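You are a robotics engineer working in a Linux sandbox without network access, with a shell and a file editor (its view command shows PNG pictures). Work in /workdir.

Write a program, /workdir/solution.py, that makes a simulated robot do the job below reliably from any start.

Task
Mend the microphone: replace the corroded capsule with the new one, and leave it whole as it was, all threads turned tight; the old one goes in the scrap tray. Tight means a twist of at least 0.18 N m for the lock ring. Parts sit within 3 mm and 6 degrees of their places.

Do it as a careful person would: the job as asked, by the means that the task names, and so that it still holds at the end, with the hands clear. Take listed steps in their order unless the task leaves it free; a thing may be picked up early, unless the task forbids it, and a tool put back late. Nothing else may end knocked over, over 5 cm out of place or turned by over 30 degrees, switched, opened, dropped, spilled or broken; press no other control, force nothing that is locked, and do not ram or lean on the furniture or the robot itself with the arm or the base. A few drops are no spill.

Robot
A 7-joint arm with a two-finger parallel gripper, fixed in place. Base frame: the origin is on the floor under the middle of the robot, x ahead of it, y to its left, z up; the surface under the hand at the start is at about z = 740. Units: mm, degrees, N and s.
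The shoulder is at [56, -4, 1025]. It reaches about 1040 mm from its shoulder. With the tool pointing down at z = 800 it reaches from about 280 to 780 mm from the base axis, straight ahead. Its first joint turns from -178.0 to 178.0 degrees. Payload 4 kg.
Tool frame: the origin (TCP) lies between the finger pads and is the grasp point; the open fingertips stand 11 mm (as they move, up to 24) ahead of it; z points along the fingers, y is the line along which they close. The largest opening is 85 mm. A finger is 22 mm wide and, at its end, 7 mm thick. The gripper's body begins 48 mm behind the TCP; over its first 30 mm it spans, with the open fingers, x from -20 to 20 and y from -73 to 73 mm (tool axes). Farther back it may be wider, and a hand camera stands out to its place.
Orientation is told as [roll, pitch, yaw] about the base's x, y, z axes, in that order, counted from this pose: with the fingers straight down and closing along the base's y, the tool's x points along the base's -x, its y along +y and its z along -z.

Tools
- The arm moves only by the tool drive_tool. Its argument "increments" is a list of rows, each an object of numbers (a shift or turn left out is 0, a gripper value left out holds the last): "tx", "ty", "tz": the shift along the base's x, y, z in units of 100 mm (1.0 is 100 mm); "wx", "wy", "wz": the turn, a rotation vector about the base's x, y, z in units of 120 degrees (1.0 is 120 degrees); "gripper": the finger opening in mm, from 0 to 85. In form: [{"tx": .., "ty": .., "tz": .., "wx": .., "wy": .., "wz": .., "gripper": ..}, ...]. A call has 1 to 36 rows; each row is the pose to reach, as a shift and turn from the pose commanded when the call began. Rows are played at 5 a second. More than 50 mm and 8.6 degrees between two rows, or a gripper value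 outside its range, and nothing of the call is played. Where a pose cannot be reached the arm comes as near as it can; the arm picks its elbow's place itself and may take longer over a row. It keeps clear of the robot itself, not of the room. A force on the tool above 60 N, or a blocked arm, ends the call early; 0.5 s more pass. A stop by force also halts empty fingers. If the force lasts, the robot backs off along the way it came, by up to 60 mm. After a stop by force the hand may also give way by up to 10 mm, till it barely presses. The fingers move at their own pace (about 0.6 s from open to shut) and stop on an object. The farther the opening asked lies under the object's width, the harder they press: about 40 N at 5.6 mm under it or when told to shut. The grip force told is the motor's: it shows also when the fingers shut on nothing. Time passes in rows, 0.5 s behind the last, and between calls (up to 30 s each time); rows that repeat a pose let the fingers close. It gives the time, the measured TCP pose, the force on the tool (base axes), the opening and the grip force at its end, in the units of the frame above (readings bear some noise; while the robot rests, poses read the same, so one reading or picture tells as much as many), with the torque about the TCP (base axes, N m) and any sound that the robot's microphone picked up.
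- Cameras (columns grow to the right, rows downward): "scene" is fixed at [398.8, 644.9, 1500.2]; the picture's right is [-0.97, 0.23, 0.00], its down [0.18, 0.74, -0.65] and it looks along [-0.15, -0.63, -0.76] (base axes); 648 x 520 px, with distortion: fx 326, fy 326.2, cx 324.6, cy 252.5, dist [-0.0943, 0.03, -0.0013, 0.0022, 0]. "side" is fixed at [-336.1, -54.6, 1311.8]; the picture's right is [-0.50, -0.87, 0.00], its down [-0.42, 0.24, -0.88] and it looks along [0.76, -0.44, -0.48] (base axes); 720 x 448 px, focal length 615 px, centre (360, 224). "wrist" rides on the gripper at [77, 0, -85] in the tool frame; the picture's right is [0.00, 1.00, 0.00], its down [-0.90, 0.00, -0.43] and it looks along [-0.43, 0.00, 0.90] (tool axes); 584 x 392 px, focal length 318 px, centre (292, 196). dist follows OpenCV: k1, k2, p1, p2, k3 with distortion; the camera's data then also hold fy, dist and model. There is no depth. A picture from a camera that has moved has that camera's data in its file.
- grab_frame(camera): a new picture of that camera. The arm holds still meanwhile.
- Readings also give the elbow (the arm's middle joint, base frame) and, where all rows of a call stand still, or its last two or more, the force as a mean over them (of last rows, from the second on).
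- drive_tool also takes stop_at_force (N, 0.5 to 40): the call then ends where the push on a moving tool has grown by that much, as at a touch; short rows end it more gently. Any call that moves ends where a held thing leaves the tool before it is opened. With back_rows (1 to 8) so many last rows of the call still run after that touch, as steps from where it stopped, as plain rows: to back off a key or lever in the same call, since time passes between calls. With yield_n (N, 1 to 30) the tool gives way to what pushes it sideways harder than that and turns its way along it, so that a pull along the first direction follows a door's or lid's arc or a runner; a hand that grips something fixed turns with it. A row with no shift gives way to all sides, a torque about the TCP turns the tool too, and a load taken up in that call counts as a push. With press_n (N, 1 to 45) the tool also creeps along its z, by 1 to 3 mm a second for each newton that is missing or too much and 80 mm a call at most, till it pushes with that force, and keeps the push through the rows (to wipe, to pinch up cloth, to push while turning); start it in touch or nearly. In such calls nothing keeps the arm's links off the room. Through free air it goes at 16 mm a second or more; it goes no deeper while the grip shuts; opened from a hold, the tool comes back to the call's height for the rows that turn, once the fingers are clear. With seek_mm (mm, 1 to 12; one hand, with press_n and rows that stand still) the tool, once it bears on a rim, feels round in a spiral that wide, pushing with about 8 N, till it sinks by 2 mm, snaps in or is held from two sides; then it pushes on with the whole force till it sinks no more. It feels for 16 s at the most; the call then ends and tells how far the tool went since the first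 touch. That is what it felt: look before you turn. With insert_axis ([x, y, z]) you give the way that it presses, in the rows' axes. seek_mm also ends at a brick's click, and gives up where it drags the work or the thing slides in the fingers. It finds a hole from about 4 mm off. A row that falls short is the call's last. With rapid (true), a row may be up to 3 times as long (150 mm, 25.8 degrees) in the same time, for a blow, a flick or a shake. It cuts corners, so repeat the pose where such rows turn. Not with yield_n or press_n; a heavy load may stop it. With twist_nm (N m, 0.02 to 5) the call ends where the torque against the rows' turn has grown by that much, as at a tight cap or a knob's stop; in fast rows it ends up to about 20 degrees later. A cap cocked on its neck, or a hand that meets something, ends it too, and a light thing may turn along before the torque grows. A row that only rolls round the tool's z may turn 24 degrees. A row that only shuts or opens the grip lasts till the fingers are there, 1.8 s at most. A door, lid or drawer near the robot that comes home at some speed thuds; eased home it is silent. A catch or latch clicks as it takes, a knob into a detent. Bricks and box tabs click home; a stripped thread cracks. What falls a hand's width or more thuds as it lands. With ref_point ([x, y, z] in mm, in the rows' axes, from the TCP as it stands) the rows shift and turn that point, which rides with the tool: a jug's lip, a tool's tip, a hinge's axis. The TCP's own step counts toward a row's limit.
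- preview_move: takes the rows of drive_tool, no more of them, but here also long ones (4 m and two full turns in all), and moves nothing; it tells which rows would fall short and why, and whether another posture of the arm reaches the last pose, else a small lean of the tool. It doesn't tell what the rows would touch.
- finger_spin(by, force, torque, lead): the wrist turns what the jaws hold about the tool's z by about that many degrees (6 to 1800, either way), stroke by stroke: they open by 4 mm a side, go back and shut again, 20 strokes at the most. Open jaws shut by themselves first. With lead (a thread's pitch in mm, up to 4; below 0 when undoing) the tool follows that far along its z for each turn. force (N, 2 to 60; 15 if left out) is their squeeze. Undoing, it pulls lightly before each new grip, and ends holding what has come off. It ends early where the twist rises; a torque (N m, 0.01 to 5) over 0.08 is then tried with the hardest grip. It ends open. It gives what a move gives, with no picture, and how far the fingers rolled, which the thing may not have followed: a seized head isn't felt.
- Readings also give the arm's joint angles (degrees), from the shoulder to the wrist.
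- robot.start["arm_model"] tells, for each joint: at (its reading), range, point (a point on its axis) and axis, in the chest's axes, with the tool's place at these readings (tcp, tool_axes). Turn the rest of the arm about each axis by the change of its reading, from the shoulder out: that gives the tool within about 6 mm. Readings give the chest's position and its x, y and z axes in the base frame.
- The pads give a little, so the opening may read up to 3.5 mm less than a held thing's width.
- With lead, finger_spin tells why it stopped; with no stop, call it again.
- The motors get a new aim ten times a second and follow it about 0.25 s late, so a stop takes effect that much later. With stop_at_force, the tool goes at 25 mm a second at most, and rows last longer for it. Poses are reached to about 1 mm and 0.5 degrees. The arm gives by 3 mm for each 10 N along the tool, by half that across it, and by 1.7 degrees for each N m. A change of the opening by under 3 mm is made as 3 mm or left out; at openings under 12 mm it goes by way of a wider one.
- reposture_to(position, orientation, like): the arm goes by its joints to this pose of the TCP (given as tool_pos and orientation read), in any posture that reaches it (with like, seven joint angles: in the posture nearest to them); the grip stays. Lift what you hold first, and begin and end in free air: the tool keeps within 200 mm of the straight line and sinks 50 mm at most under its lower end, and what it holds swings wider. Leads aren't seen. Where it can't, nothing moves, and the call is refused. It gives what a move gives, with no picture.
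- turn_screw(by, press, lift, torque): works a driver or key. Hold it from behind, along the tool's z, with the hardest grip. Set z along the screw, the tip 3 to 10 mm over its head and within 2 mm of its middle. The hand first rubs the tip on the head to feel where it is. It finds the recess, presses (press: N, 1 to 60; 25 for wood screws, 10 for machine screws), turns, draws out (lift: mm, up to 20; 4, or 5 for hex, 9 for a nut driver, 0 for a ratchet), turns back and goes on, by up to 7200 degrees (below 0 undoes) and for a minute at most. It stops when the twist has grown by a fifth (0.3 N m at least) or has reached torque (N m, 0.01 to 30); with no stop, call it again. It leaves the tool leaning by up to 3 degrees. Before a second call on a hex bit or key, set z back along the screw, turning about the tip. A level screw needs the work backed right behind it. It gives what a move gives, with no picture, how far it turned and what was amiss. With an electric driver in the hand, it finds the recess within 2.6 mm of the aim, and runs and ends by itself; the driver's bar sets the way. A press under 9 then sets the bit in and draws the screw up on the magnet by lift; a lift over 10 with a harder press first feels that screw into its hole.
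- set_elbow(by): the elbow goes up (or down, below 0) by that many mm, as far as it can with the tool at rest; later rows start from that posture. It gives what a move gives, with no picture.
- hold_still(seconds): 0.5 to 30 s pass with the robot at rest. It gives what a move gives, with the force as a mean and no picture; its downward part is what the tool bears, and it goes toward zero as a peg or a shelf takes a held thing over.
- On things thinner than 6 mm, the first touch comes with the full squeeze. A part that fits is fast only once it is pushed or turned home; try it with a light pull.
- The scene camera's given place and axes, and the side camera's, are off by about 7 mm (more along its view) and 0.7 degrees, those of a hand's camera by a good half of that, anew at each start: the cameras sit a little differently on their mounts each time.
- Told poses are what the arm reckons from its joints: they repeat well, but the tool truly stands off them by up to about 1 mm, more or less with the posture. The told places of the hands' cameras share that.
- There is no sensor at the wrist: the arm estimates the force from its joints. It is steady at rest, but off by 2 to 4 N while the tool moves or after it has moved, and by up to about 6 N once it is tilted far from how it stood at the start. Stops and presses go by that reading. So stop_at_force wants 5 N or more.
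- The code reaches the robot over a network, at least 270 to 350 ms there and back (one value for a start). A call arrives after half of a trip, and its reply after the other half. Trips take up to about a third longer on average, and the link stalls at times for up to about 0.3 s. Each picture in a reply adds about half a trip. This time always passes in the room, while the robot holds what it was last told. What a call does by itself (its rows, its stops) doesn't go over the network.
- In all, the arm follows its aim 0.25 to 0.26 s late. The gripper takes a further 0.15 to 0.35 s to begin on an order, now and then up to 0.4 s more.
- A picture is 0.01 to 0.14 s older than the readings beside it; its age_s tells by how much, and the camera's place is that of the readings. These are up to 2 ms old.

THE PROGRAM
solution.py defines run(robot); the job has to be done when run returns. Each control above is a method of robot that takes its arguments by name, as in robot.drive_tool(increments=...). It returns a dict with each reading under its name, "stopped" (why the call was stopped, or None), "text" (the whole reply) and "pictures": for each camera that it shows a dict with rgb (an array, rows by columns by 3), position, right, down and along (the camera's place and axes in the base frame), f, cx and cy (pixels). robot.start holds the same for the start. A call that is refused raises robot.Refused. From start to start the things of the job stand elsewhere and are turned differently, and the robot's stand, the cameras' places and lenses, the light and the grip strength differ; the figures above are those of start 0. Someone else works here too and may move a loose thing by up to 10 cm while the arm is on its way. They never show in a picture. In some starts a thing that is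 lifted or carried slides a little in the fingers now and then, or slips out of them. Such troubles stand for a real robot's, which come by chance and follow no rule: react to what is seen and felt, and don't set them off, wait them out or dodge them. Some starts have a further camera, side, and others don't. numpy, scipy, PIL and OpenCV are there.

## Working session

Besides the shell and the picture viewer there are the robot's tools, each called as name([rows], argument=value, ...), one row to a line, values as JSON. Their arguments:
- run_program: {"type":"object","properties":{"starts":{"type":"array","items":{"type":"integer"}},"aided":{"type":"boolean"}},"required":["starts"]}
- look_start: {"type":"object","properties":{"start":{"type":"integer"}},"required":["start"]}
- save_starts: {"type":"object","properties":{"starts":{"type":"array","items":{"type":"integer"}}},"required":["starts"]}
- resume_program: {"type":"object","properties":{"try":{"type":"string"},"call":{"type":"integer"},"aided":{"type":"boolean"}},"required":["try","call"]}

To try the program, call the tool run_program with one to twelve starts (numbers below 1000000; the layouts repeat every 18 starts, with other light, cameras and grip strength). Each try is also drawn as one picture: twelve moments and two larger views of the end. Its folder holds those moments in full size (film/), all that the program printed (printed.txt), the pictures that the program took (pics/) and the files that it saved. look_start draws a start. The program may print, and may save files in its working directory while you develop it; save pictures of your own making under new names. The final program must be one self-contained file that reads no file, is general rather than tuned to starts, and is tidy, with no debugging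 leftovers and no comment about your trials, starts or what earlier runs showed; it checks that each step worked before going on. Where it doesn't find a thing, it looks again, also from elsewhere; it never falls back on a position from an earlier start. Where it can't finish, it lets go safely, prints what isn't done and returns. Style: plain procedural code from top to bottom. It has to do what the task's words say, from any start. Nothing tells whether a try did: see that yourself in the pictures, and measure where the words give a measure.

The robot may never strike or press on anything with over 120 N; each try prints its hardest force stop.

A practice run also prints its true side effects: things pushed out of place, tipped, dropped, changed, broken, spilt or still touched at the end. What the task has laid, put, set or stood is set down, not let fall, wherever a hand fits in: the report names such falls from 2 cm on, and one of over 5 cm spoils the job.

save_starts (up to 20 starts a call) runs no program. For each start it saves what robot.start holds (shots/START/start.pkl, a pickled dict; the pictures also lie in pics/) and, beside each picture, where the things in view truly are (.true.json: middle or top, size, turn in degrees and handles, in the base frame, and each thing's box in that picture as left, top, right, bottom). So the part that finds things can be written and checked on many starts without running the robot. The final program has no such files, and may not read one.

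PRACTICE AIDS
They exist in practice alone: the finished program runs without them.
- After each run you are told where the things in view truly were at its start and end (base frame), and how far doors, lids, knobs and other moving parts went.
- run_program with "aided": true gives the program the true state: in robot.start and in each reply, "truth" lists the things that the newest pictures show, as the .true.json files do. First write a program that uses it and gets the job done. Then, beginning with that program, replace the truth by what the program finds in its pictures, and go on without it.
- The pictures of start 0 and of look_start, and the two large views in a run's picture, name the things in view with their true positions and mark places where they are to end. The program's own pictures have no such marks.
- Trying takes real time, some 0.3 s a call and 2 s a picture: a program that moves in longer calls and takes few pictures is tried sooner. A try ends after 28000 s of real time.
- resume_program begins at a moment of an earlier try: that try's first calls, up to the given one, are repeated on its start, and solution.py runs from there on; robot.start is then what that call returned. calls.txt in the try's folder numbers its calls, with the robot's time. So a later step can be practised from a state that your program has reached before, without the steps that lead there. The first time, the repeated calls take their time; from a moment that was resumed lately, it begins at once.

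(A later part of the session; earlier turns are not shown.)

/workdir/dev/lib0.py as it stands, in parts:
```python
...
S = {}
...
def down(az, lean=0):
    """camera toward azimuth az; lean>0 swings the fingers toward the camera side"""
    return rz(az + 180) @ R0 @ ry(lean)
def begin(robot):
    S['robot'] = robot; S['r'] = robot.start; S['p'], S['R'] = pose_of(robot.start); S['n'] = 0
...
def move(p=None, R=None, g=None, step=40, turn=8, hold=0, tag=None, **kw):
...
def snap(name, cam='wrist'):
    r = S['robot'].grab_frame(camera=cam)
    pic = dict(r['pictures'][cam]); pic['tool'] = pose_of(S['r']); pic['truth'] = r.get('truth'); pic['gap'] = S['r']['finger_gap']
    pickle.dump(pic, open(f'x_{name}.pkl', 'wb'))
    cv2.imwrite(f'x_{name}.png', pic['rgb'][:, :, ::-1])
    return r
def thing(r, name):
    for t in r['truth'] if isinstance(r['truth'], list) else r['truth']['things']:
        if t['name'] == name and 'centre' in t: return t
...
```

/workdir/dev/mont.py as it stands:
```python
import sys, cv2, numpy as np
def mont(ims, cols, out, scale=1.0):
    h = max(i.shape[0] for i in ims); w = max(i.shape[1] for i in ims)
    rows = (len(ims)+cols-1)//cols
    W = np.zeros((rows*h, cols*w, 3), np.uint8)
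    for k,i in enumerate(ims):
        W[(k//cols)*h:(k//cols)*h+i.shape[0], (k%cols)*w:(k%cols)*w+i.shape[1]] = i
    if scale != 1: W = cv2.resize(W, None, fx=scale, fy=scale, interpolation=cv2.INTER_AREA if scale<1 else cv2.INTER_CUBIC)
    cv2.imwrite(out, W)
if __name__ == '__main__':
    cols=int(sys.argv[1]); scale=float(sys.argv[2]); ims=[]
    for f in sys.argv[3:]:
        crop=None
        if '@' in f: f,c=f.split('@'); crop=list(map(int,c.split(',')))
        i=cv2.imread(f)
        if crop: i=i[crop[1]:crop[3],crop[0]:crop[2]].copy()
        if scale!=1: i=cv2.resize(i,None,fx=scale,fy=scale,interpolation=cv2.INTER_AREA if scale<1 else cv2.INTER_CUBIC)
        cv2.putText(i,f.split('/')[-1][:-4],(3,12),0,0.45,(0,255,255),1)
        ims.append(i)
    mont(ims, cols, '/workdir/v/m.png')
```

View /workdir/v/m.png

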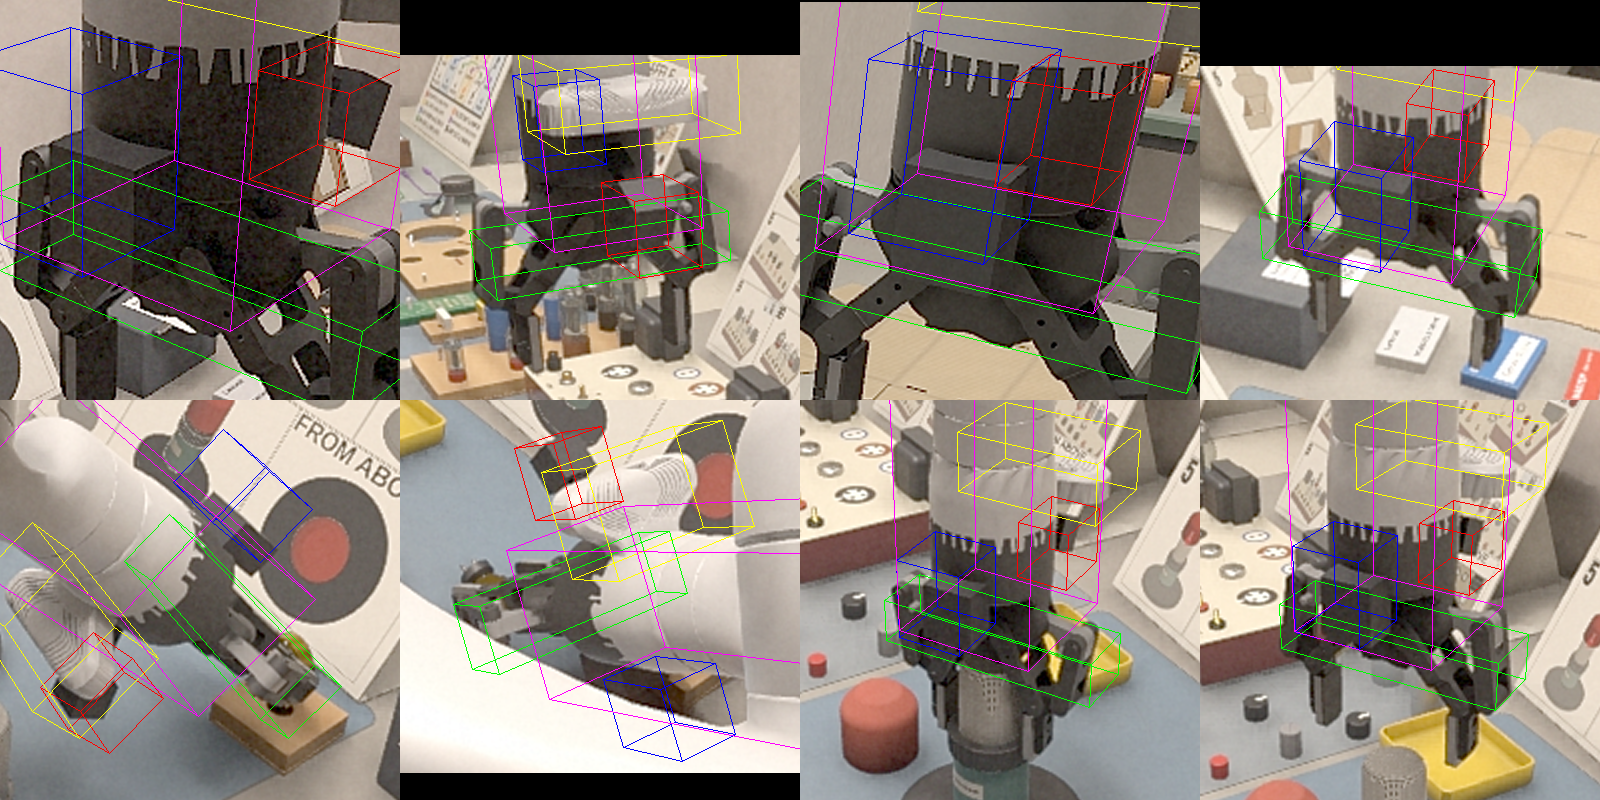

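```bash
cd /workdir
cat > dev/c1.py <<'EOF'
def uv(a): return np.array([np.cos(np.radians(a)), np.sin(np.radians(a)), 0])
def azim(p): return np.degrees(np.arctan2(p[1], p[0]))
def go(p, az, lean=0):
    R = down(az, lean)
    w = Rot.from_matrix(R @ S['R'].T).as_rotvec(degrees=True)
    move(p, R)
def run(robot):
    begin(robot)
    t = robot.start
    mic = np.array(thing(t, 'studio microphone')['centre']); cap = np.array(thing(t, 'capsule')['centre']) if thing(t, 'capsule') else None
    a = azim(S['p']); m = mic * [1, 1, 0]
    go(S['p'] * [1, 1, 0] + [0, 0, 1130], (a - 180) / 2, 10)
    go(480 * uv(a) + [0, 0, 1150], a, 25); snap('s0')
    a = azim(mic)
    for k, d in enumerate((-130, 130)):
        go(min(np.linalg.norm(m), 560) * uv(a) + d * uv(a + 90) + [0, 0, 1100], a, 25); r = snap('s%d' % (k + 1))
        if thing(r, 'capsule'): cap = np.array(thing(r, 'capsule')['centre'])
    for k, (d, z, lean, side) in enumerate([(135, 930, 0, 0), (45, 1020, 0, 70), (-45, 930, 0, 0), (-135, 1020, 0, -70), (-135, 930, 0, 0), (0, 960, 25, 0)]):
        go(m + [0, 0, z] + side * uv(a + d + 90), a + d, lean); snap('m%d' % k)
    a = azim(cap); c = cap * [1, 1, 0]
    for k, d in enumerate((0, 90, -90)):
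        if k == 2: go(c + [0, 0, 930], a, 0)
        go(c + [0, 0, 930], a + d, 0)
        if k == 0: snap('c_hi')
        go(c + [0, 0, 850], a + d, 0); snap('c%d' % k)
        go(c + [0, 0, 930], a + d, 0)
EOF
cat dev/lib0.py dev/c1.py > solution.py
```

```text
(no output)
```

run_program(starts=[1,2,3,4,5,6,7,8,11], aided=true)

```text
start 1: the program ran to its end; ended at 55 s after 33 calls; force stops 0; side effects: none; picture: runs/011_start1/film.png
truly, at the start (base frame, mm): studio microphone middle [385.0, -309.0, 783.0], turned -139.0 degrees; foam windshield middle [385.0, -309.0, 862.0], turned -139.0 degrees; capsule middle [275.0, -491.0, 750.0], turned -58.0 degrees; lock ring middle [385.0, -309.0, 820.0], turned -139.0 degrees; scrap tray top [573.0, -255.0, 744.0], turned 45.0 degrees; master tape middle [88.0, -428.0, 748.0], turned -132.0 degrees; safety tape middle [153.0, -493.0, 748.0], turned -139.0 degrees; label middle [290.0, -609.0, 815.0], turned -135.0 degrees; capsule holder middle [350.0, -463.0, 749.0], turned -135.0 degrees; drive middle [217.0, -557.0, 748.0], turned -133.0 degrees
truly, at the end (base frame, mm): studio microphone middle [385.0, -309.0, 783.0], turned -139.0 degrees; mesh basket middle [385.0, -309.0, 850.0], turned -139.0 degrees; foam windshield middle [385.0, -309.0, 862.0], turned -139.0 degrees; capsule middle [275.0, -491.0, 750.0], turned -58.0 degrees; lock ring middle [385.0, -309.0, 820.0], turned -139.0 degrees; scrap tray top [573.0, -255.0, 744.0], turned 45.0 degrees; label middle [290.0, -609.0, 815.0], turned -135.0 degrees; capsule holder middle [350.0, -463.0, 749.0], turned -135.0 degrees; drive middle [217.0, -557.0, 748.0], turned -133.0 degrees; label feeder middle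 [319.0, -637.0, 777.0], turned -135.0 degrees; safety tape middle [153.0, -493.0, 748.0], turned -139.0 degrees; master tape middle [88.0, -428.0, 748.0], turned -132.0 degrees; mailer left inner wall middle [43.0, -555.0, 741.0], turned to 0.0 degrees (shut 90.0, open 0.0); mailer left wall top middle [17.0, -582.0, 741.0], turned to 0.0 degrees (shut 90.0, open 0.0); mailer left back ear middle [42.0, -680.0, 741.0], turned to 0.0 degrees (shut 90.0, open 0.0); leaflet middle [622.0, -493.0, 873.0], turned -133.0 degrees
truly, parts that move: mailer left inner wall turns from 90 (shut) to 0 (open) degrees: 0 at the start, 0 to 0 on the way, 0 at the end; mailer left wall top turns from 90 (shut) to 0 (open) degrees: 0 at the start, 0 to 0 on the way, 0 at the end; mailer left back ear turns from 90 (shut) to 0 (open) degrees: 0 at the start, 0 to 0 on the way, 0 at the end; mailer left outer wall turns from 90 (shut) to 0 (open) degrees: -0 at the start, -0 to -0 on the way, -0 at the end; mailer left lid wing turns from 90 (shut) to 0 (open) degrees: 0 at the start, 0 to 0 on the way, 0 at the end

start 2: the program ran to its end; ended at 56 s after 33 calls; force stops 0; side effects: none; picture: runs/011_start2/film.png
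truly, at the start (base frame, mm): studio microphone middle [107.0, -651.0, 783.0], turned 163.0 degrees; foam windshield middle [107.0, -651.0, 862.0], turned 163.0 degrees; capsule middle [164.0, -522.0, 750.0], turned -143.0 degrees; lock ring middle [107.0, -651.0, 820.0], turned 163.0 degrees; scrap tray top [275.0, -635.0, 744.0], turned 0.0 degrees; terminal nut middle [360.0, -400.0, 748.0], turned 180.0 degrees
truly, at the end (base frame, mm): studio microphone middle [107.0, -651.0, 783.0], turned 163.0 degrees; foam windshield middle [107.0, -651.0, 862.0], turned 163.0 degrees; capsule middle [164.0, -522.0, 750.0], turned -143.0 degrees; lock ring middle [107.0, -651.0, 820.0], turned 163.0 degrees; scrap tray top [275.0, -635.0, 744.0], turned 0.0 degrees; scrap tray middle [275.0, -635.0, 751.0], turned 180.0 degrees; fuse cap middle [360.0, -525.0, 753.0], turned 180.0 degrees; terminal nut middle [360.0, -460.0, 748.0], turned 180.0 degrees; pointer knob middle [360.0, -590.0, 748.0], turned -180.0 degrees; capsule holder middle [-30.0, -625.0, 749.0], turned -180.0 degrees; screening can middle [360.0, -660.0, 769.0], turned -180.0 degrees; terminal nut middle [360.0, -400.0, 748.0], turned 180.0 degrees; pointer knob middle [430.0, -525.0, 748.0], turned -180.0 degrees; lamp lens middle [430.0, -460.0, 749.0], turned 180.0 degrees; pointer knob middle [430.0, -590.0, 748.0], turned -180.0 degrees; leaflet middle [120.0, -841.0, 873.0], turned 180.0 degrees

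start 3: the program ran to its end; ended at 61 s after 33 calls; force stops 0; side effects: none; picture: runs/011_start3/film.png
truly, at the start (base frame, mm): studio microphone middle [193.0, -520.0, 783.0], turned -178.0 degrees; foam windshield middle [193.0, -520.0, 862.0], turned -178.0 degrees; capsule middle [48.0, -685.0, 753.0], turned 13.0 degrees; lock ring middle [193.0, -520.0, 820.0], turned -178.0 degrees; scrap tray top [375.0, -635.0, 744.0], turned 0.0 degrees; terminal nut middle [460.0, -400.0, 748.0], turned 180.0 degrees; terminal nut middle [460.0, -460.0, 748.0], turned 180.0 degrees; fuse cap middle [460.0, -525.0, 753.0], turned 180.0 degrees; scrap tray middle [375.0, -635.0, 751.0], turned 180.0 degrees; capsule holder middle [55.0, -629.0, 749.0], turned -155.0 degrees; pointer knob middle [460.0, -590.0, 748.0], turned -180.0 degrees; lamp lens middle [530.0, -460.0, 749.0], turned 180.0 degrees
truly, at the end (base frame, mm): studio microphone middle [193.0, -520.0, 783.0], turned -178.0 degrees; foam windshield middle [193.0, -520.0, 862.0], turned -178.0 degrees; capsule middle [48.0, -685.0, 753.0], turned 13.0 degrees; lock ring middle [193.0, -520.0, 820.0], turned -178.0 degrees; scrap tray top [375.0, -635.0, 744.0], turned 0.0 degrees; label middle [-75.0, -686.0, 815.0], turned 180.0 degrees; capsule holder middle [55.0, -629.0, 749.0], turned -155.0 degrees; label feeder middle [-75.0, -726.0, 777.0], turned 180.0 degrees; drive middle [-90.0, -597.0, 748.0], turned -178.0 degrees; leaflet middle [260.0, -851.0, 873.0], turned -180.0 degrees; safety tape middle [-90.0, -507.0, 748.0], turned 176.0 degrees; master tape middle [-90.0, -415.0, 748.0], turned -177.0 degrees; scrap tray middle [375.0, -635.0, 751.0],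 turned 180.0 degrees; mailer left inner wall middle [-212.0, -474.0, 741.0], turned to 0.0 degrees (shut 90.0, open 0.0); mailer left lid wing middle [-307.0, -649.0, 741.0], turned to 0.0 degrees (shut 90.0, open 0.0); mailer left wall top middle [-249.0, -474.0, 741.0], turned to 0.0 degrees (shut 90.0, open 0.0)
truly, parts that move: mailer left inner wall turns from 90 (shut) to 0 (open) degrees: 0 at the start, 0 to 0 on the way, 0 at the end; mailer left lid wing turns from 90 (shut) to 0 (open) degrees: 0 at the start, 0 to 0 on the way, 0 at the end; mailer left wall top turns from 90 (shut) to 0 (open) degrees: 0 at the start, 0 to 0 on the way, 0 at the end

start 4: the program ran to its end; ended at 59 s after 33 calls; force stops 0; side effects: none; picture: runs/011_start4/film.png
truly, at the start (base frame, mm): studio microphone middle [439.0, -397.0, 783.0], turned -134.0 degrees; foam windshield middle [439.0, -397.0, 862.0], turned -134.0 degrees; capsule middle [352.0, -570.0, 750.0], turned -104.0 degrees; lock ring middle [439.0, -397.0, 820.0], turned -134.0 degrees; scrap tray top [643.0, -325.0, 744.0], turned 45.0 degrees; fuse cap middle [626.0, -187.0, 753.0], turned -135.0 degrees; terminal nut middle [580.0, -141.0, 748.0], turned -135.0 degrees; terminal nut middle [537.0, -99.0, 748.0], turned -135.0 degrees; scrap tray middle [643.0, -325.0, 751.0], turned -135.0 degrees; pointer knob middle [672.0, -233.0, 748.0], turned -135.0 degrees; screening can middle [721.0, -283.0, 769.0], turned -135.0 degrees; lamp lens middle [629.0, -92.0, 749.0], turned -135.0 degrees; pointer knob middle [675.0, -138.0, 748.0], turned -135.0 degrees; pointer knob middle [721.0, -184.0, 748.0], turned -135.0 degrees; screening can middle [771.0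, -233.0, 769.0], turned -135.0 degrees; capsule holder middle [421.0, -534.0, 749.0], turned -135.0 degrees
truly, at the end (base frame, mm): studio microphone middle [439.0, -397.0, 783.0], turned -134.0 degrees; mesh basket middle [439.0, -397.0, 850.0], turned -134.0 degrees; foam windshield middle [439.0, -397.0, 862.0], turned -134.0 degrees; capsule middle [352.0, -570.0, 750.0], turned -104.0 degrees; lock ring middle [439.0, -397.0, 820.0], turned -134.0 degrees; scrap tray top [643.0, -325.0, 744.0], turned 45.0 degrees; label middle [361.0, -679.0, 815.0], turned -135.0 degrees; capsule holder middle [421.0, -534.0, 749.0], turned -135.0 degrees; drive middle [288.0, -627.0, 748.0], turned -133.0 degrees; label feeder middle [390.0, -708.0, 777.0], turned -135.0 degrees; safety tape middle [224.0, -564.0, 748.0], turned -139.0 degrees; master tape middle [159.0, -499.0, 748.0], turned -132.0 degrees; mailer left inner wall middle [114.0, -626.0, 741.0], turned to 0.0 degrees (shut 90.0, open 0.0); leaflet middle [695.0, -542.0, 873.0], turned -137.0 degrees; scrap tray middle [643.0, -325.0, 751.0], turned -135.0 degrees; mailer back wall middle [37.0, -829.0, 741.0], turned to -0.0 degrees (shut 90.0, open 0.0)
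truly, parts that move: mailer left inner wall turns from 90 (shut) to 0 (open) degrees: 0 at the start, 0 to 0 on the way, 0 at the end; mailer back wall turns from 90 (shut) to 0 (open) degrees: -0 at the start, -0 to -0 on the way, -0 at the end; mailer left wall top turns from 90 (shut) to 0 (open) degrees: 0 at the start, 0 to 0 on the way, 0 at the end; mailer left outer wall turns from 90 (shut) to 0 (open) degrees: -0 at the start, -0 to -0 on the way, -0 at the end; mailer left front ear turns from 90 (shut) to 0 (open) degrees: -0 at the start, -0 to -0 on the way, -0 at the end; mailer lid turns from 90 (shut) to 0 (open) degrees: -0 at the start, -0 to -0 on the way, -0 at the end

start 5: the program ran to its end; ended at 61 s after 33 calls; force stops 0; side effects: none; picture: runs/011_start5/film.png
truly, at the start (base frame, mm): studio microphone middle [417.0, -305.0, 783.0], turned -132.0 degrees; foam windshield middle [417.0, -305.0, 862.0], turned -132.0 degrees; capsule middle [305.0, -494.0, 750.0], turned 41.0 degrees; lock ring middle [417.0, -305.0, 820.0], turned -132.0 degrees; scrap tray top [537.0, -219.0, 744.0], turned 45.0 degrees; scrap tray middle [537.0, -219.0, 751.0], turned -135.0 degrees; fuse cap middle [520.0, -81.0, 753.0], turned -135.0 degrees; screening can middle [615.0, -177.0, 769.0], turned -135.0 degrees; pointer knob middle [566.0, -127.0, 748.0], turned -135.0 degrees; terminal nut middle [474.0, -35.0, 748.0], turned -135.0 degrees; leaflet middle [557.0, -442.0, 873.0], turned -136.0 degrees; terminal nut middle [431.0, 7.0, 748.0], turned -135.0 degrees; screening can middle [665.0, -127.0, 769.0], turned -135.0 degrees; pointer knob middle [569.0, -32.0, 748.0], turned -135.0 degrees; pointer knob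 middle [615.0, -78.0, 748.0], turned -135.0 degrees; lamp lens middle [523.0, 14.0, 749.0], turned -135.0 degrees
truly, at the end (base frame, mm): studio microphone middle [417.0, -305.0, 783.0], turned -132.0 degrees; mesh basket middle [417.0, -305.0, 850.0], turned -132.0 degrees; foam windshield middle [417.0, -305.0, 862.0], turned -132.0 degrees; capsule middle [305.0, -494.0, 750.0], turned 41.0 degrees; lock ring middle [417.0, -305.0, 820.0], turned -132.0 degrees; scrap tray top [537.0, -219.0, 744.0], turned 45.0 degrees; label middle [255.0, -573.0, 815.0], turned -135.0 degrees; label feeder middle [284.0, -602.0, 777.0], turned -135.0 degrees; capsule holder middle [315.0, -428.0, 749.0], turned -135.0 degrees; drive middle [182.0, -521.0, 748.0], turned -133.0 degrees; safety tape middle [118.0, -457.0, 748.0], turned -139.0 degrees; leaflet middle [557.0, -442.0, 873.0], turned -136.0 degrees; mailer left inner wall middle [8.0, -520.0, 741.0], turned to 0.0 degrees (shut 90.0, open 0.0); mailer left lid wing middle [64.0, -711.0, 741.0], turned to 0.0 degrees (shut 90.0, open 0.0); mailer left wall top middle [-18.0, -546.0, 741.0], turned to 0.0 degrees (shut 90.0, open 0.0); mailer left back ear middle [7.0, -645.0, 741.0], turned to 0.0 degrees (shut 90.0, open 0.0)
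truly, parts that move: mailer left inner wall turns from 90 (shut) to 0 (open) degrees: 0 at the start, 0 to 0 on the way, 0 at the end; mailer left lid wing turns from 90 (shut) to 0 (open) degrees: 0 at the start, 0 to 0 on the way, 0 at the end; mailer left wall top turns from 90 (shut) to 0 (open) degrees: 0 at the start, 0 to 0 on the way, 0 at the end; mailer left back ear turns from 90 (shut) to 0 (open) degrees: 0 at the start, 0 to 0 on the way, 0 at the end

start 6: the program ran to its end; ended at 59 s after 33 calls; force stops 0; side effects: none; picture: runs/011_start6/film.png
truly, at the start (base frame, mm): studio microphone middle [530.0, -377.0, 783.0], turned -159.0 degrees; foam windshield middle [530.0, -377.0, 862.0], turned -159.0 degrees; capsule middle [407.0, -566.0, 750.0], turned -132.0 degrees; lock ring middle [530.0, -377.0, 820.0], turned -159.0 degrees; scrap tray top [714.0, -325.0, 744.0], turned 45.0 degrees
truly, at the end (base frame, mm): studio microphone middle [530.0, -377.0, 783.0], turned -159.0 degrees; mesh basket middle [530.0, -377.0, 850.0], turned -159.0 degrees; foam windshield middle [530.0, -377.0, 862.0], turned -159.0 degrees; capsule middle [407.0, -566.0, 750.0], turned -132.0 degrees; lock ring middle [530.0, -377.0, 820.0], turned -159.0 degrees; scrap tray top [714.0, -325.0, 744.0], turned 45.0 degrees; label middle [432.0, -679.0, 815.0], turned -135.0 degrees; drive middle [358.0, -627.0, 748.0], turned -133.0 degrees; capsule holder middle [491.0, -534.0, 749.0], turned -135.0 degrees; safety tape middle [295.0, -564.0, 748.0], turned -139.0 degrees; label feeder middle [460.0, -708.0, 777.0], turned -135.0 degrees; master tape middle [230.0, -499.0, 748.0], turned -132.0 degrees; mailer left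 inner wall middle [185.0, -626.0, 741.0], turned to 0.0 degrees (shut 90.0, open 0.0); mailer left wall top middle [159.0, -652.0, 741.0], turned to 0.0 degrees (shut 90.0, open 0.0); leaflet middle [735.0, -543.0, 873.0], turned -132.0 degrees; mailer left back ear middle [183.0, -751.0, 741.0], turned to 0.0 degrees (shut 90.0, open 0.0)
truly, parts that move: mailer left inner wall turns from 90 (shut) to 0 (open) degrees: 0 at the start, 0 to 0 on the way, 0 at the end; mailer left wall top turns from 90 (shut) to 0 (open) degrees: 0 at the start, 0 to 0 on the way, 0 at the end; mailer left back ear turns from 90 (shut) to 0 (open) degrees: 0 at the start, 0 to 0 on the way, 0 at the end; mailer left outer wall turns from 90 (shut) to 0 (open) degrees: -0 at the start, -0 to -0 on the way, -0 at the end; mailer left lid wing turns from 90 (shut) to 0 (open) degrees: 0 at the start, 0 to 0 on the way, 0 at the end

start 7: the program ran to its end; ended at 57 s after 33 calls; force stops 0; side effects: none; picture: runs/011_start7/film.png
truly, at the start (base frame, mm): studio microphone middle [517.0, -248.0, 783.0], turned -145.0 degrees; foam windshield middle [517.0, -248.0, 862.0], turned -145.0 degrees; capsule middle [361.0, -395.0, 750.0], turned -48.0 degrees; lock ring middle [517.0, -248.0, 820.0], turned -145.0 degrees; scrap tray top [679.0, -148.0, 744.0], turned 45.0 degrees; master tape middle [194.0, -322.0, 748.0], turned -132.0 degrees; safety tape middle [260.0, -387.0, 748.0], turned -139.0 degrees; label middle [396.0, -502.0, 815.0], turned -135.0 degrees; drive middle [323.0, -450.0, 748.0], turned -133.0 degrees; capsule holder middle [456.0, -357.0, 749.0], turned -135.0 degrees; mailer left inner wall middle [150.0, -449.0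, 741.0], turned to 0.0 degrees (shut 90.0, open 0.0)
truly, at the end (base frame, mm): studio microphone middle [517.0, -248.0, 783.0], turned -145.0 degrees; mesh basket middle [517.0, -248.0, 850.0], turned -145.0 degrees; foam windshield middle [517.0, -248.0, 862.0], turned -145.0 degrees; capsule middle [361.0, -395.0, 750.0], turned -48.0 degrees; lock ring middle [517.0, -248.0, 820.0], turned -145.0 degrees; scrap tray top [679.0, -148.0, 744.0], turned 45.0 degrees; label middle [396.0, -502.0, 815.0], turned -135.0 degrees; drive middle [323.0, -450.0, 748.0], turned -133.0 degrees; capsule holder middle [456.0, -357.0, 749.0], turned -135.0 degrees; safety tape middle [260.0, -387.0, 748.0], turned -139.0 degrees; label feeder middle [425.0, -531.0, 777.0], turned -135.0 degrees; master tape middle [194.0, -322.0, 748.0], turned -132.0 degrees; mailer left inner wall middle [150.0, -449.0, 741.0], turned to 0.0 degrees (shut 90.0, open 0.0); mailer left wall top middle [123.0, -476.0, 741.0], turned to 0.0 degrees (shut 90.0, open 0.0); mailer left back ear middle [148.0, -574.0, 741.0], turned to 0.0 degrees (shut 90.0, open 0.0); mailer left outer wall middle [97.0, -502.0, 741.0], turned to -0.0 degrees (shut 90.0, open 0.0)
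truly, parts that move: mailer left inner wall turns from 90 (shut) to 0 (open) degrees: 0 at the start, 0 to 0 on the way, 0 at the end; mailer left wall top turns from 90 (shut) to 0 (open) degrees: 0 at the start, 0 to 0 on the way, 0 at the end; mailer left back ear turns from 90 (shut) to 0 (open) degrees: 0 at the start, 0 to 0 on the way, 0 at the end; mailer left outer wall turns from 90 (shut) to 0 (open) degrees: -0 at the start, -0 to -0 on the way, -0 at the end; mailer left lid wing turns from 90 (shut) to 0 (open) degrees: 0 at the start, 0 to 0 on the way, 0 at the end

start 8: the program ran to its end; ended at 60 s after 33 calls; force stops 0; side effects: none; picture: runs/011_start8/film.png
truly, at the start (base frame, mm): studio microphone middle [159.0, -611.0, 783.0], turned -172.0 degrees; foam windshield middle [159.0, -611.0, 862.0], turned -172.0 degrees; capsule middle [17.0, -761.0, 750.0], turned 24.0 degrees; lock ring middle [159.0, -611.0, 820.0], turned -172.0 degrees; scrap tray top [325.0, -685.0, 744.0], turned 0.0 degrees; terminal nut middle [410.0, -450.0, 748.0], turned 180.0 degrees; terminal nut middle [410.0, -510.0, 748.0], turned 180.0 degrees; fuse cap middle [410.0, -575.0, 753.0], turned 180.0 degrees; lamp lens middle [480.0, -510.0, 749.0], turned 180.0 degrees; scrap tray middle [325.0, -685.0, 751.0], turned 180.0 degrees; pointer knob middle [410.0, -640.0, 748.0], turned -180.0 degrees; pointer knob middle [480.0, -575.0, 748.0], turned -180.0 degrees
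truly, at the end (base frame, mm): studio microphone middle [159.0, -611.0, 783.0], turned -172.0 degrees; foam windshield middle [159.0, -611.0, 862.0], turned -172.0 degrees; capsule middle [17.0, -761.0, 750.0], turned 24.0 degrees; lock ring middle [159.0, -611.0, 820.0], turned -172.0 degrees; scrap tray top [325.0, -685.0, 744.0], turned 0.0 degrees; capsule holder middle [20.0, -675.0, 749.0], turned -180.0 degrees; label middle [-125.0, -736.0, 815.0], turned 180.0 degrees; leaflet middle [160.0, -895.0, 873.0], turned -180.0 degrees; label feeder middle [-125.0, -776.0, 777.0], turned 180.0 degrees; drive middle [-140.0, -647.0, 748.0], turned -178.0 degrees; safety tape middle [-140.0, -557.0, 748.0], turned 176.0 degrees; scrap tray middle [325.0, -685.0, 751.0], turned 180.0 degrees; screening can middle [410.0, -710.0, 769.0], turned -180.0 degrees; mailer left inner wall middle [-262.0, -524.0, 741.0], turned to 0.0 degrees (shut 90.0, open 0.0); pointer knob middle [410.0, -640.0, 748.0], turned -180.0 degrees; fuse cap middle [410.0, -575.0, 753.0], turned 180.0 degrees
truly, parts that move: mailer left inner wall turns from 90 (shut) to 0 (open) degrees: 0 at the start, 0 to 0 on the way, 0 at the end; mailer left wall top turns from 90 (shut) to 0 (open) degrees: 0 at the start, 0 to 0 on the way, 0 at the end

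start 11: the program ran to its end; ended at 61 s after 33 calls; force stops 0; side effects: none; picture: runs/011_start11/film.png
truly, at the start (base frame, mm): studio microphone middle [476.0, -290.0, 783.0], turned -133.0 degrees; foam windshield middle [476.0, -290.0, 862.0], turned -133.0 degrees; capsule middle [314.0, -395.0, 750.0], turned -143.0 degrees; lock ring middle [476.0, -290.0, 820.0], turned -133.0 degrees; scrap tray top [643.0, -184.0, 744.0], turned 45.0 degrees; terminal nut middle [580.0, 0.0, 748.0], turned -135.0 degrees; fuse cap middle [626.0, -46.0, 753.0], turned -135.0 degrees; terminal nut middle [537.0, 42.0, 748.0], turned -135.0 degrees; scrap tray middle [643.0, -184.0, 751.0], turned -135.0 degrees; pointer knob middle [672.0, -92.0, 748.0], turned -135.0 degrees; lamp lens middle [629.0, 49.0, 749.0], turned -135.0 degrees; screening can middle [721.0, -142.0, 769.0], turned -135.0 degrees; pointer knob middle [675.0, 3.0, 748.0], turned -135.0 degrees; pointer knob middle [721.0, -43.0, 748.0], turned -135.0 degrees; screening can middle [771.0, -92.0, 769.0], turned -135.0 degrees; capsule holder middle [311.0, -327.0, 749.0], turned -140.0 degrees
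truly, at the end (base frame, mm): studio microphone middle [476.0, -290.0, 783.0], turned -133.0 degrees; mesh basket middle [476.0, -290.0, 850.0], turned -133.0 degrees; foam windshield middle [476.0, -290.0, 862.0], turned -133.0 degrees; capsule middle [314.0, -395.0, 750.0], turned -143.0 degrees; lock ring middle [476.0, -290.0, 820.0], turned -133.0 degrees; scrap tray top [643.0, -184.0, 744.0], turned 45.0 degrees; label middle [361.0, -538.0, 815.0], turned -135.0 degrees; capsule holder middle [311.0, -327.0, 749.0], turned -140.0 degrees; safety tape middle [224.0, -422.0, 748.0], turned -139.0 degrees; drive middle [288.0, -486.0, 748.0], turned -133.0 degrees; master tape middle [159.0, -357.0, 748.0], turned -132.0 degrees; label feeder middle [389.0, -566.0, 777.0], turned -135.0 degrees; mailer left inner wall middle [114.0, -485.0, 741.0], turned to 0.0 degrees (shut 90.0, open 0.0); mailer left front ear middle [-10.0, -486.0, 741.0], turned to -0.0 degrees (shut 90.0, open 0.0); leaflet middle [718.0, -394.0, 873.0], turned -137.0 degrees; scrap tray middle [643.0, -184.0, 751.0], turned -135.0 degrees
truly, parts that move: mailer left outer wall turns from 90 (shut) to 0 (open) degrees: -0 at the start, -0 to -0 on the way, -0 at the end; mailer left front ear turns from 90 (shut) to 0 (open) degrees: -0 at the start, -0 to -0 on the way, -0 at the end; mailer back wall turns from 90 (shut) to 0 (open) degrees: -0 at the start, -0 to -0 on the way, -0 at the end; mailer left inner wall turns from 90 (shut) to 0 (open) degrees: 0 at the start, 0 to 0 on the way, 0 at the end; mailer left wall top turns from 90 (shut) to 0 (open) degrees: 0 at the start, 0 to 0 on the way, 0 at the end
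```

```bash
cd /workdir
python3 dev/mont.py 3 1 runs/011_start{1,3,4,5,6,7,8,11,2}/x_c0.png
```

```text
(no output)
```

View /workdir/v/m.png

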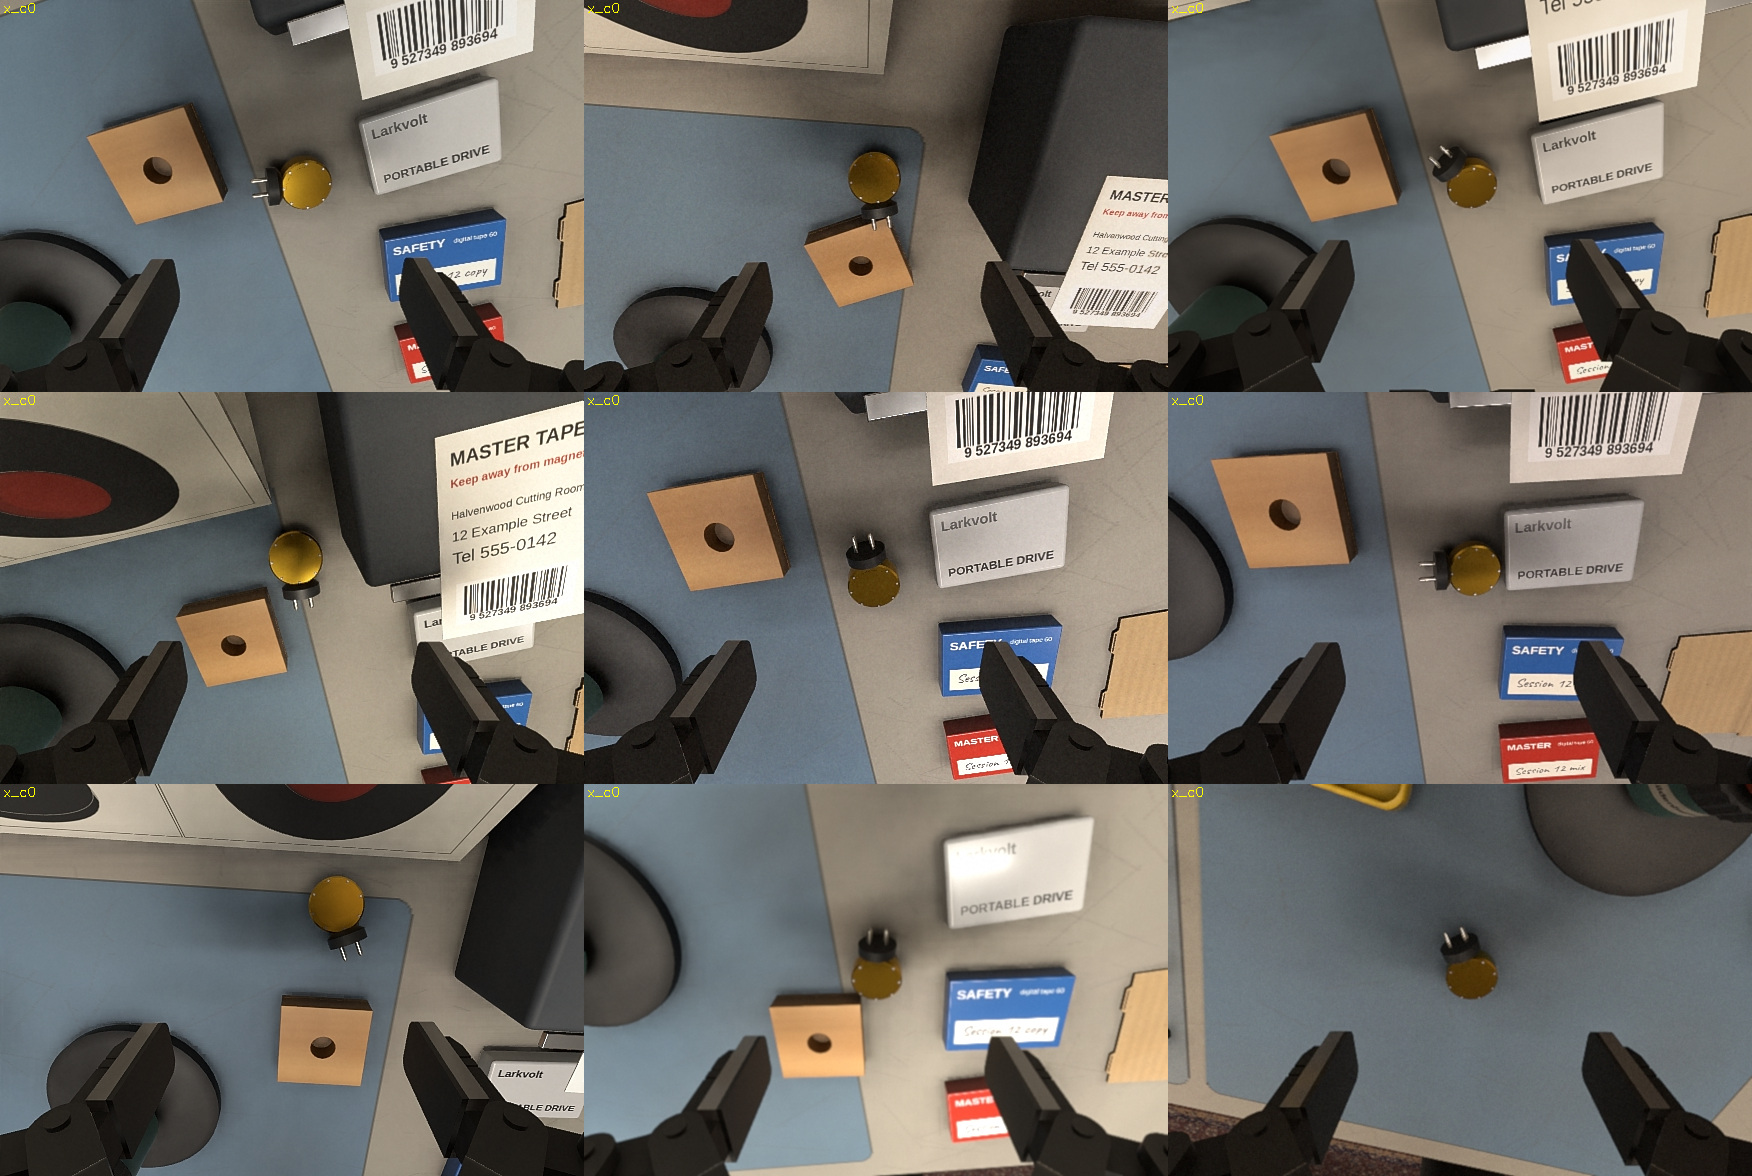

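```bash
cd /workdir
cat > dev/vis0.py <<'EOF'
import numpy as np, cv2
from scipy.spatial.transform import Rotation
from scipy.optimize import least_squares
from scipy import ndimage
TABLE = 740.0
state = {'lens': np.zeros(6)}

def rot(axis, deg): return Rotation.from_euler(axis, deg, degrees=True).as_matrix()
def lathe(*rings):
    a = np.linspace(0, 2 * np.pi, 64, endpoint=False)
    return np.vstack([np.c_[r * np.cos(a), r * np.sin(a), np.full(64, z)] for r, z in rings])
def box(xs, ys, zs): return np.array([(x, y, z) for x in xs for y in ys for z in zs], float)

def camera(view, lens=None):
    lens = state['lens'] if lens is None else lens
    axes = np.c_[view['right'], view['down'], view['along']]
    return view['position'] + axes @ lens[:3], axes @ Rotation.from_rotvec(lens[3:], degrees=True).as_matrix()
def project(view, points, lens=None):
    at, axes = camera(view, lens)
    q = (points - at) @ axes
    return q[..., :2] / np.maximum(q[..., 2:], 1.0) * view['f'] + [view['cx'] - 0.5, view['cy'] - 0.5]
def placed(points, pose):
    return points @ rot('xyz', pose[:2:-1]).T + pose[:3]
def sample(image, uv):
    uv = uv.astype(np.float32)
    return cv2.remap(image, uv[..., 0], uv[..., 1], cv2.INTER_LINEAR, borderMode=cv2.BORDER_REPLICATE)
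def finger_parts(gap):
    tip = np.interp(gap, [12, 33, 42, 58, 72, 85], [23.8, 23, 22, 19.1, 15.7, 11])
    h = gap / 2
    parts = []
    for s in (1, -1):
        parts.append(np.vstack([box((-11, 11), (s * h, s * (h + 7)), (tip,)), box((-12, 12), (s * h, s * (h + 13)), (tip - 40,))]))
        parts.append(np.vstack([box((-14, 14), (s * (h + 3), s * (h + 20)), (tip - 38,)), box((-20, 20), (s * 12, s * 74), (-50, -62))]))
    return parts
def prepare(view):
    view['image'] = cv2.GaussianBlur(view['rgb'].astype(np.float32), (0, 0), 0.7)
    hidden = np.zeros(view['rgb'].shape[:2], np.uint8)
    p, R = view['tool']
    for part in finger_parts(view['gap']):
        cv2.fillConvexPoly(hidden, cv2.convexHull(project(view, p + part @ R.T).astype(np.int32)), 1)
    hidden = cv2.dilate(hidden, np.ones((9, 9), np.uint8))
    hidden[:4] = hidden[-4:] = hidden[:, :4] = hidden[:, -4:] = 1
    view['hidden'] = hidden.astype(np.float32)
    return view

def outline(view, model, pose, spacing=4.0):
    at, _ = camera(view)
    hulls = []
    for points, tone in model:
        world = placed(points, pose)
        uv = project(view, world)
        order = cv2.convexHull(uv.astype(np.float32), returnPoints=False)[:, 0]
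        hulls.append((np.linalg.norm(world.mean(0) - at), points[order], uv[order], tone))
    found = []
    for depth, points, uv, tone in hulls:
        if tone is None: continue
        edge = np.roll(uv, -1, 0) - uv
        length = np.linalg.norm(edge, axis=1) + 1e-9
        end = np.cumsum(length)
        s = np.linspace(0, end[-1], int(np.clip(end[-1] / spacing, 16, 160)), endpoint=False) + 0.5
        k = np.minimum(np.searchsorted(end, s), len(end) - 1)
        t = (1 - (end[k] - s) / length[k])[:, None]
        spots = points[k] + t * (np.roll(points, -1, 0) - points)[k]
        pixels = project(view, placed(spots, pose))
        normals = edge[k][:, ::-1] * [1, -1] / length[k, None]
        keep = sample(view['hidden'], pixels[None])[0] == 0
        for other_depth, _, other, _ in hulls:
            if other_depth < depth:
                side = np.roll(other, -1, 0) - other
                side = side[:, ::-1] * [1, -1] / (np.linalg.norm(side, axis=1, keepdims=True) + 1e-9)
                keep &= (pixels @ side.T - (other * side).sum(1)).max(1) > 2
        found.append(np.c_[spots, pixels, normals, np.tile(tone, (len(k), 1))][keep])
    return np.split(np.vstack(found), [3, 5, 7], axis=1)

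def contrast(change, tones):
    signed = (change * tones).sum(-1)
    return np.where(tones.any(-1), signed, np.linalg.norm(change, axis=-1) * 0.6)

def edges(view, pixels, normals, tones, reach):
    steps = np.arange(-reach - 1.5, reach + 1.6, 0.5)
    along = normals[:, None, ::-1] * [1, -1]
    line = pixels[:, None] + steps[:, None] * normals[:, None]
    colours = sum(sample(view['image'], line + k * along) for k in (-1.3, 0, 1.3)) / 3
    strength = contrast(colours[:, :-4] - colours[:, 4:], tones[:, None])
    steps = steps[2:-2]
    peak = (strength[:, 1:-1] >= strength[:, :-2]) & (strength[:, 1:-1] >= strength[:, 2:])
    k = np.argmax(peak * strength[:, 1:-1] * np.exp(-0.7 * (steps[1:-1] / reach) ** 2), 1) + 1
    a, b, c = (strength[np.arange(len(k)), k + d] for d in (-1, 0, 1))
    offset = steps[k] + 0.5 * np.clip((c - a) / np.maximum(2 * (2 * b - a - c), 1e-6), -1, 1)
    return offset, np.where((b >= a) & (b >= c), np.maximum(b, 0), 0)

def fit(views, model, pose, slack, lens_slack=None, reaches=(6, 4, 2.5, 2.5)):
    start = np.r_[pose, state['lens']]
    scale = np.r_[slack, np.zeros(6) if lens_slack is None else lens_slack]
    free = np.eye(12)[scale > 0] * scale
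    x = np.zeros(len(free))
    for reach in reaches:
        pose = (start + x @ free)[:6]
        matches = []
        for view in views:
            spots, pixels, normals, tones = outline(view, model, pose)
            if len(spots):
                offset, strength = edges(view, pixels, normals, tones, reach)
                matches.append((view, spots, normals, (pixels * normals).sum(1) + offset, np.clip(strength / 12 - 0.2, 0, 1)))
        if not matches: return pose, 0.0
        weight = np.concatenate([m[4] for m in matches])
        def misses(x):
            now = start + x @ free
            return np.concatenate([(project(view, placed(spots, now[:6]), now[6:]) * normals).sum(1) - goal for view, spots, normals, goal, _ in matches])
        x = least_squares(lambda x: np.r_[misses(x) * weight, x], x, loss='cauchy', f_scale=reach / 4, max_nfev=15).x
        state['lens'] = (start + x @ free)[6:]
    state['miss'] = misses(x)[weight > .3]
    return (start + x @ free)[:6], float(np.mean((abs(misses(x)) < 1.2) & (weight > 0.25)))
EOF
cat > dev/tools.py <<'EOF'
import pickle, glob, numpy as np, cv2
from mont import mont
def load(V, path):
    v = pickle.load(open(path, 'rb')); return V.prepare(v)
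def truth(v, name):
    for t in v['truth'] or []:
        if t['name'] == name and 'centre' in t: return t
def draw(V, view, items, k=3, half=None, gamma=0.7):
    im = (np.clip(view['rgb'][:, :, ::-1] / 255., 0, 1) ** gamma * 255).astype(np.uint8)
    im = cv2.resize(im, None, fx=k, fy=k, interpolation=cv2.INTER_CUBIC); c = None
    for model, pose in items:
        px = V.outline(view, model, pose)[1]
        for u in px: cv2.circle(im, tuple(int(round((x + .5) * k - .5)) for x in u), 1, (0, 255, 0), -1)
        if c is None and len(px): c = ((px.min(0) + px.max(0)) / 2 * k).astype(int)
    if half and c is not None:
        im = cv2.copyMakeBorder(im, half, half, half, half, cv2.BORDER_CONSTANT); im = im[c[1]:c[1] + 2 * half, c[0]:c[0] + 2 * half].copy()
    return im
EOF
cat > dev/t1.py <<'EOF'
import vis0 as V, numpy as np, time
from vis0 import *
from tools import *
RED=(1,-.5,-.5); DARK=(.5,0,-1)
def mic(hb=8, rt=20, zt=140): return [(lathe((65,0),(65,hb)),DARK),(lathe((25,hb),(25,72)),None),(lathe((29,72),(29,88)),None),(lathe((29,94),(29,zt),(rt,151)),RED)]
ims=[]
for s in (1,2,3,4,5,6,7,8,11):
    vs=[load(V,f'/workdir/runs/011_start{s}/x_m{k}.pkl') for k in range(6)]
    t=truth(vs[0],'studio microphone'); V.state['lens']=np.zeros(6); t0=time.time()
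    pose,q=fit(vs,mic(),np.r_[t['centre'][:2],740,0,0,0],[10,10,0,0,0,0],[4,4,4,.5,.5,.5],reaches=(14,8,4,2.5,2.5))
    print(s,t['centre'][:2],pose[:2].round(2),round(q,2),V.state['lens'].round(2),np.std(V.state['miss']).round(2),round(time.time()-t0,1))
    if s in(1,11): ims+=[draw(V,vs[k],[(mic(),pose)],2,230) for k in (0,1,5)]
mont(ims,3,'/workdir/v/m.png')
v=pickle.load(open('/workdir/runs/011_start4/x_c0.pkl','rb'))
for t in v['truth']:
    if 'mailer' not in t['name']: print(t)
EOF
cd dev; python3 t1.py
```

```text
1 [385.0, -309.0] [ 385.86 -309.99] 0.68 [ 0.6   0.48 -6.19  0.63  0.23  0.41] 1.1 0.1
2 [107.0, -651.0] [ 107.15 -650.57] 0.67 [-3.15  5.42 -3.58  0.84 -0.26 -0.17] 1.13 0.1
3 [193.0, -520.0] [ 192.3  -520.23] 0.67 [ -0.06  -3.76 -12.58  -0.07  -0.03   0.13] 1.1 0.1
4 [439.0, -397.0] [ 437.42 -397.59] 0.67 [ -0.54   5.76 -10.71   0.05   0.28  -0.03] 1.09 0.1
5 [417.0, -305.0] [ 416.27 -302.83] 0.63 [-2.11  3.36 -3.06  0.13 -0.2  -0.08] 1.16 0.1
6 [530.0, -377.0] [ 529.15 -376.87] 0.66 [ 2.72  3.94 -4.4   0.37  0.13 -0.48] 1.2 0.1
7 [517.0, -248.0] [ 516.62 -247.59] 0.66 [ 0.94  3.44 -1.72  0.19 -0.19  0.43] 1.16 0.1
8 [159.0, -611.0] [ 158.59 -611.32] 0.65 [ 1.2   6.59 -0.84 -0.35 -0.04  0.2 ] 1.18 0.1
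11 [476.0, -290.0] [ 476.64 -289.41] 0.69 [-0.97  1.3  -9.32  0.16  0.05  0.12] 1.08 0.1
{'name': 'studio microphone', 'centre': [439.0, -397.0, 783.0], 'size': [130.0, 130.0, 86.0], 'yaw': -134.0, 'tilt': 0, 'foot_top_z': [740.0, 826.0]}
{'name': 'foam windshield', 'centre': [439.0, -397.0, 862.0], 'size': [58.0, 58.0, 57.0], 'yaw': -134.0, 'tilt': 0, 'foot_top_z': [834.0, 891.0]}
{'name': 'capsule', 'centre': [352.0, -570.0, 750.0], 'size': [33.0, 24.0, 50.0], 'yaw': -104.0, 'tilt': 100, 'foot_top_z': [734.0, 767.0]}
{'name': 'lock ring', 'centre': [439.0, -397.0, 820.0], 'size': [58.0, 58.0, 16.0], 'yaw': -134.0, 'tilt': 0, 'foot_top_z': [812.0, 828.0]}
{'name': 'scrap tray', 'top': [643.0, -325.0, 744.0], 'size': [100.0, 80.0], 'yaw': 45.0}
{'name': 'label', 'centre': [361.0, -679.0, 815.0], 'size': [60.0, 85.0, 0.0], 'yaw': -135.0, 'tilt': 0, 'foot_top_z': [814.0, 816.0]}
{'name': 'capsule holder', 'centre': [421.0, -534.0, 749.0], 'size': [60.0, 60.0, 18.0], 'yaw': -135.0, 'tilt': 0, 'foot_top_z': [740.0, 758.0]}
{'name': 'drive', 'centre': [288.0, -627.0, 748.0], 'size': [78.0, 50.0, 16.0], 'yaw': -133.0, 'tilt': 0, 'foot_top_z': [740.0, 756.0]}
{'name': 'label feeder', 'centre': [390.0, -708.0, 777.0], 'size': [120.0, 118.0, 75.0], 'yaw': -135.0, 'tilt': 0, 'foot_top_z': [740.0, 815.0]}
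{'name': 'safety tape', 'centre': [224.0, -564.0, 748.0], 'size': [80.0, 56.0, 16.0], 'yaw': -139.0, 'tilt': 0, 'foot_top_z': [740.0, 756.0]}
{'name': 'master tape', 'centre': [159.0, -499.0, 748.0], 'size': [80.0, 56.0, 16.0], 'yaw': -132.0, 'tilt': 0, 'foot_top_z': [740.0, 756.0]}
{'name': 'leaflet', 'centre': [695.0, -542.0, 873.0], 'size': [420.0, 193.0, 265.0], 'yaw': -137.0, 'tilt': 0, 'foot_top_z': [740.0, 1005.0]}
{'name': 'scrap tray', 'centre': [643.0, -325.0, 751.0], 'size': [110.0, 90.0, 22.0], 'yaw': -135.0, 'tilt': 0, 'foot_top_z': [740.0, 762.0]}
```

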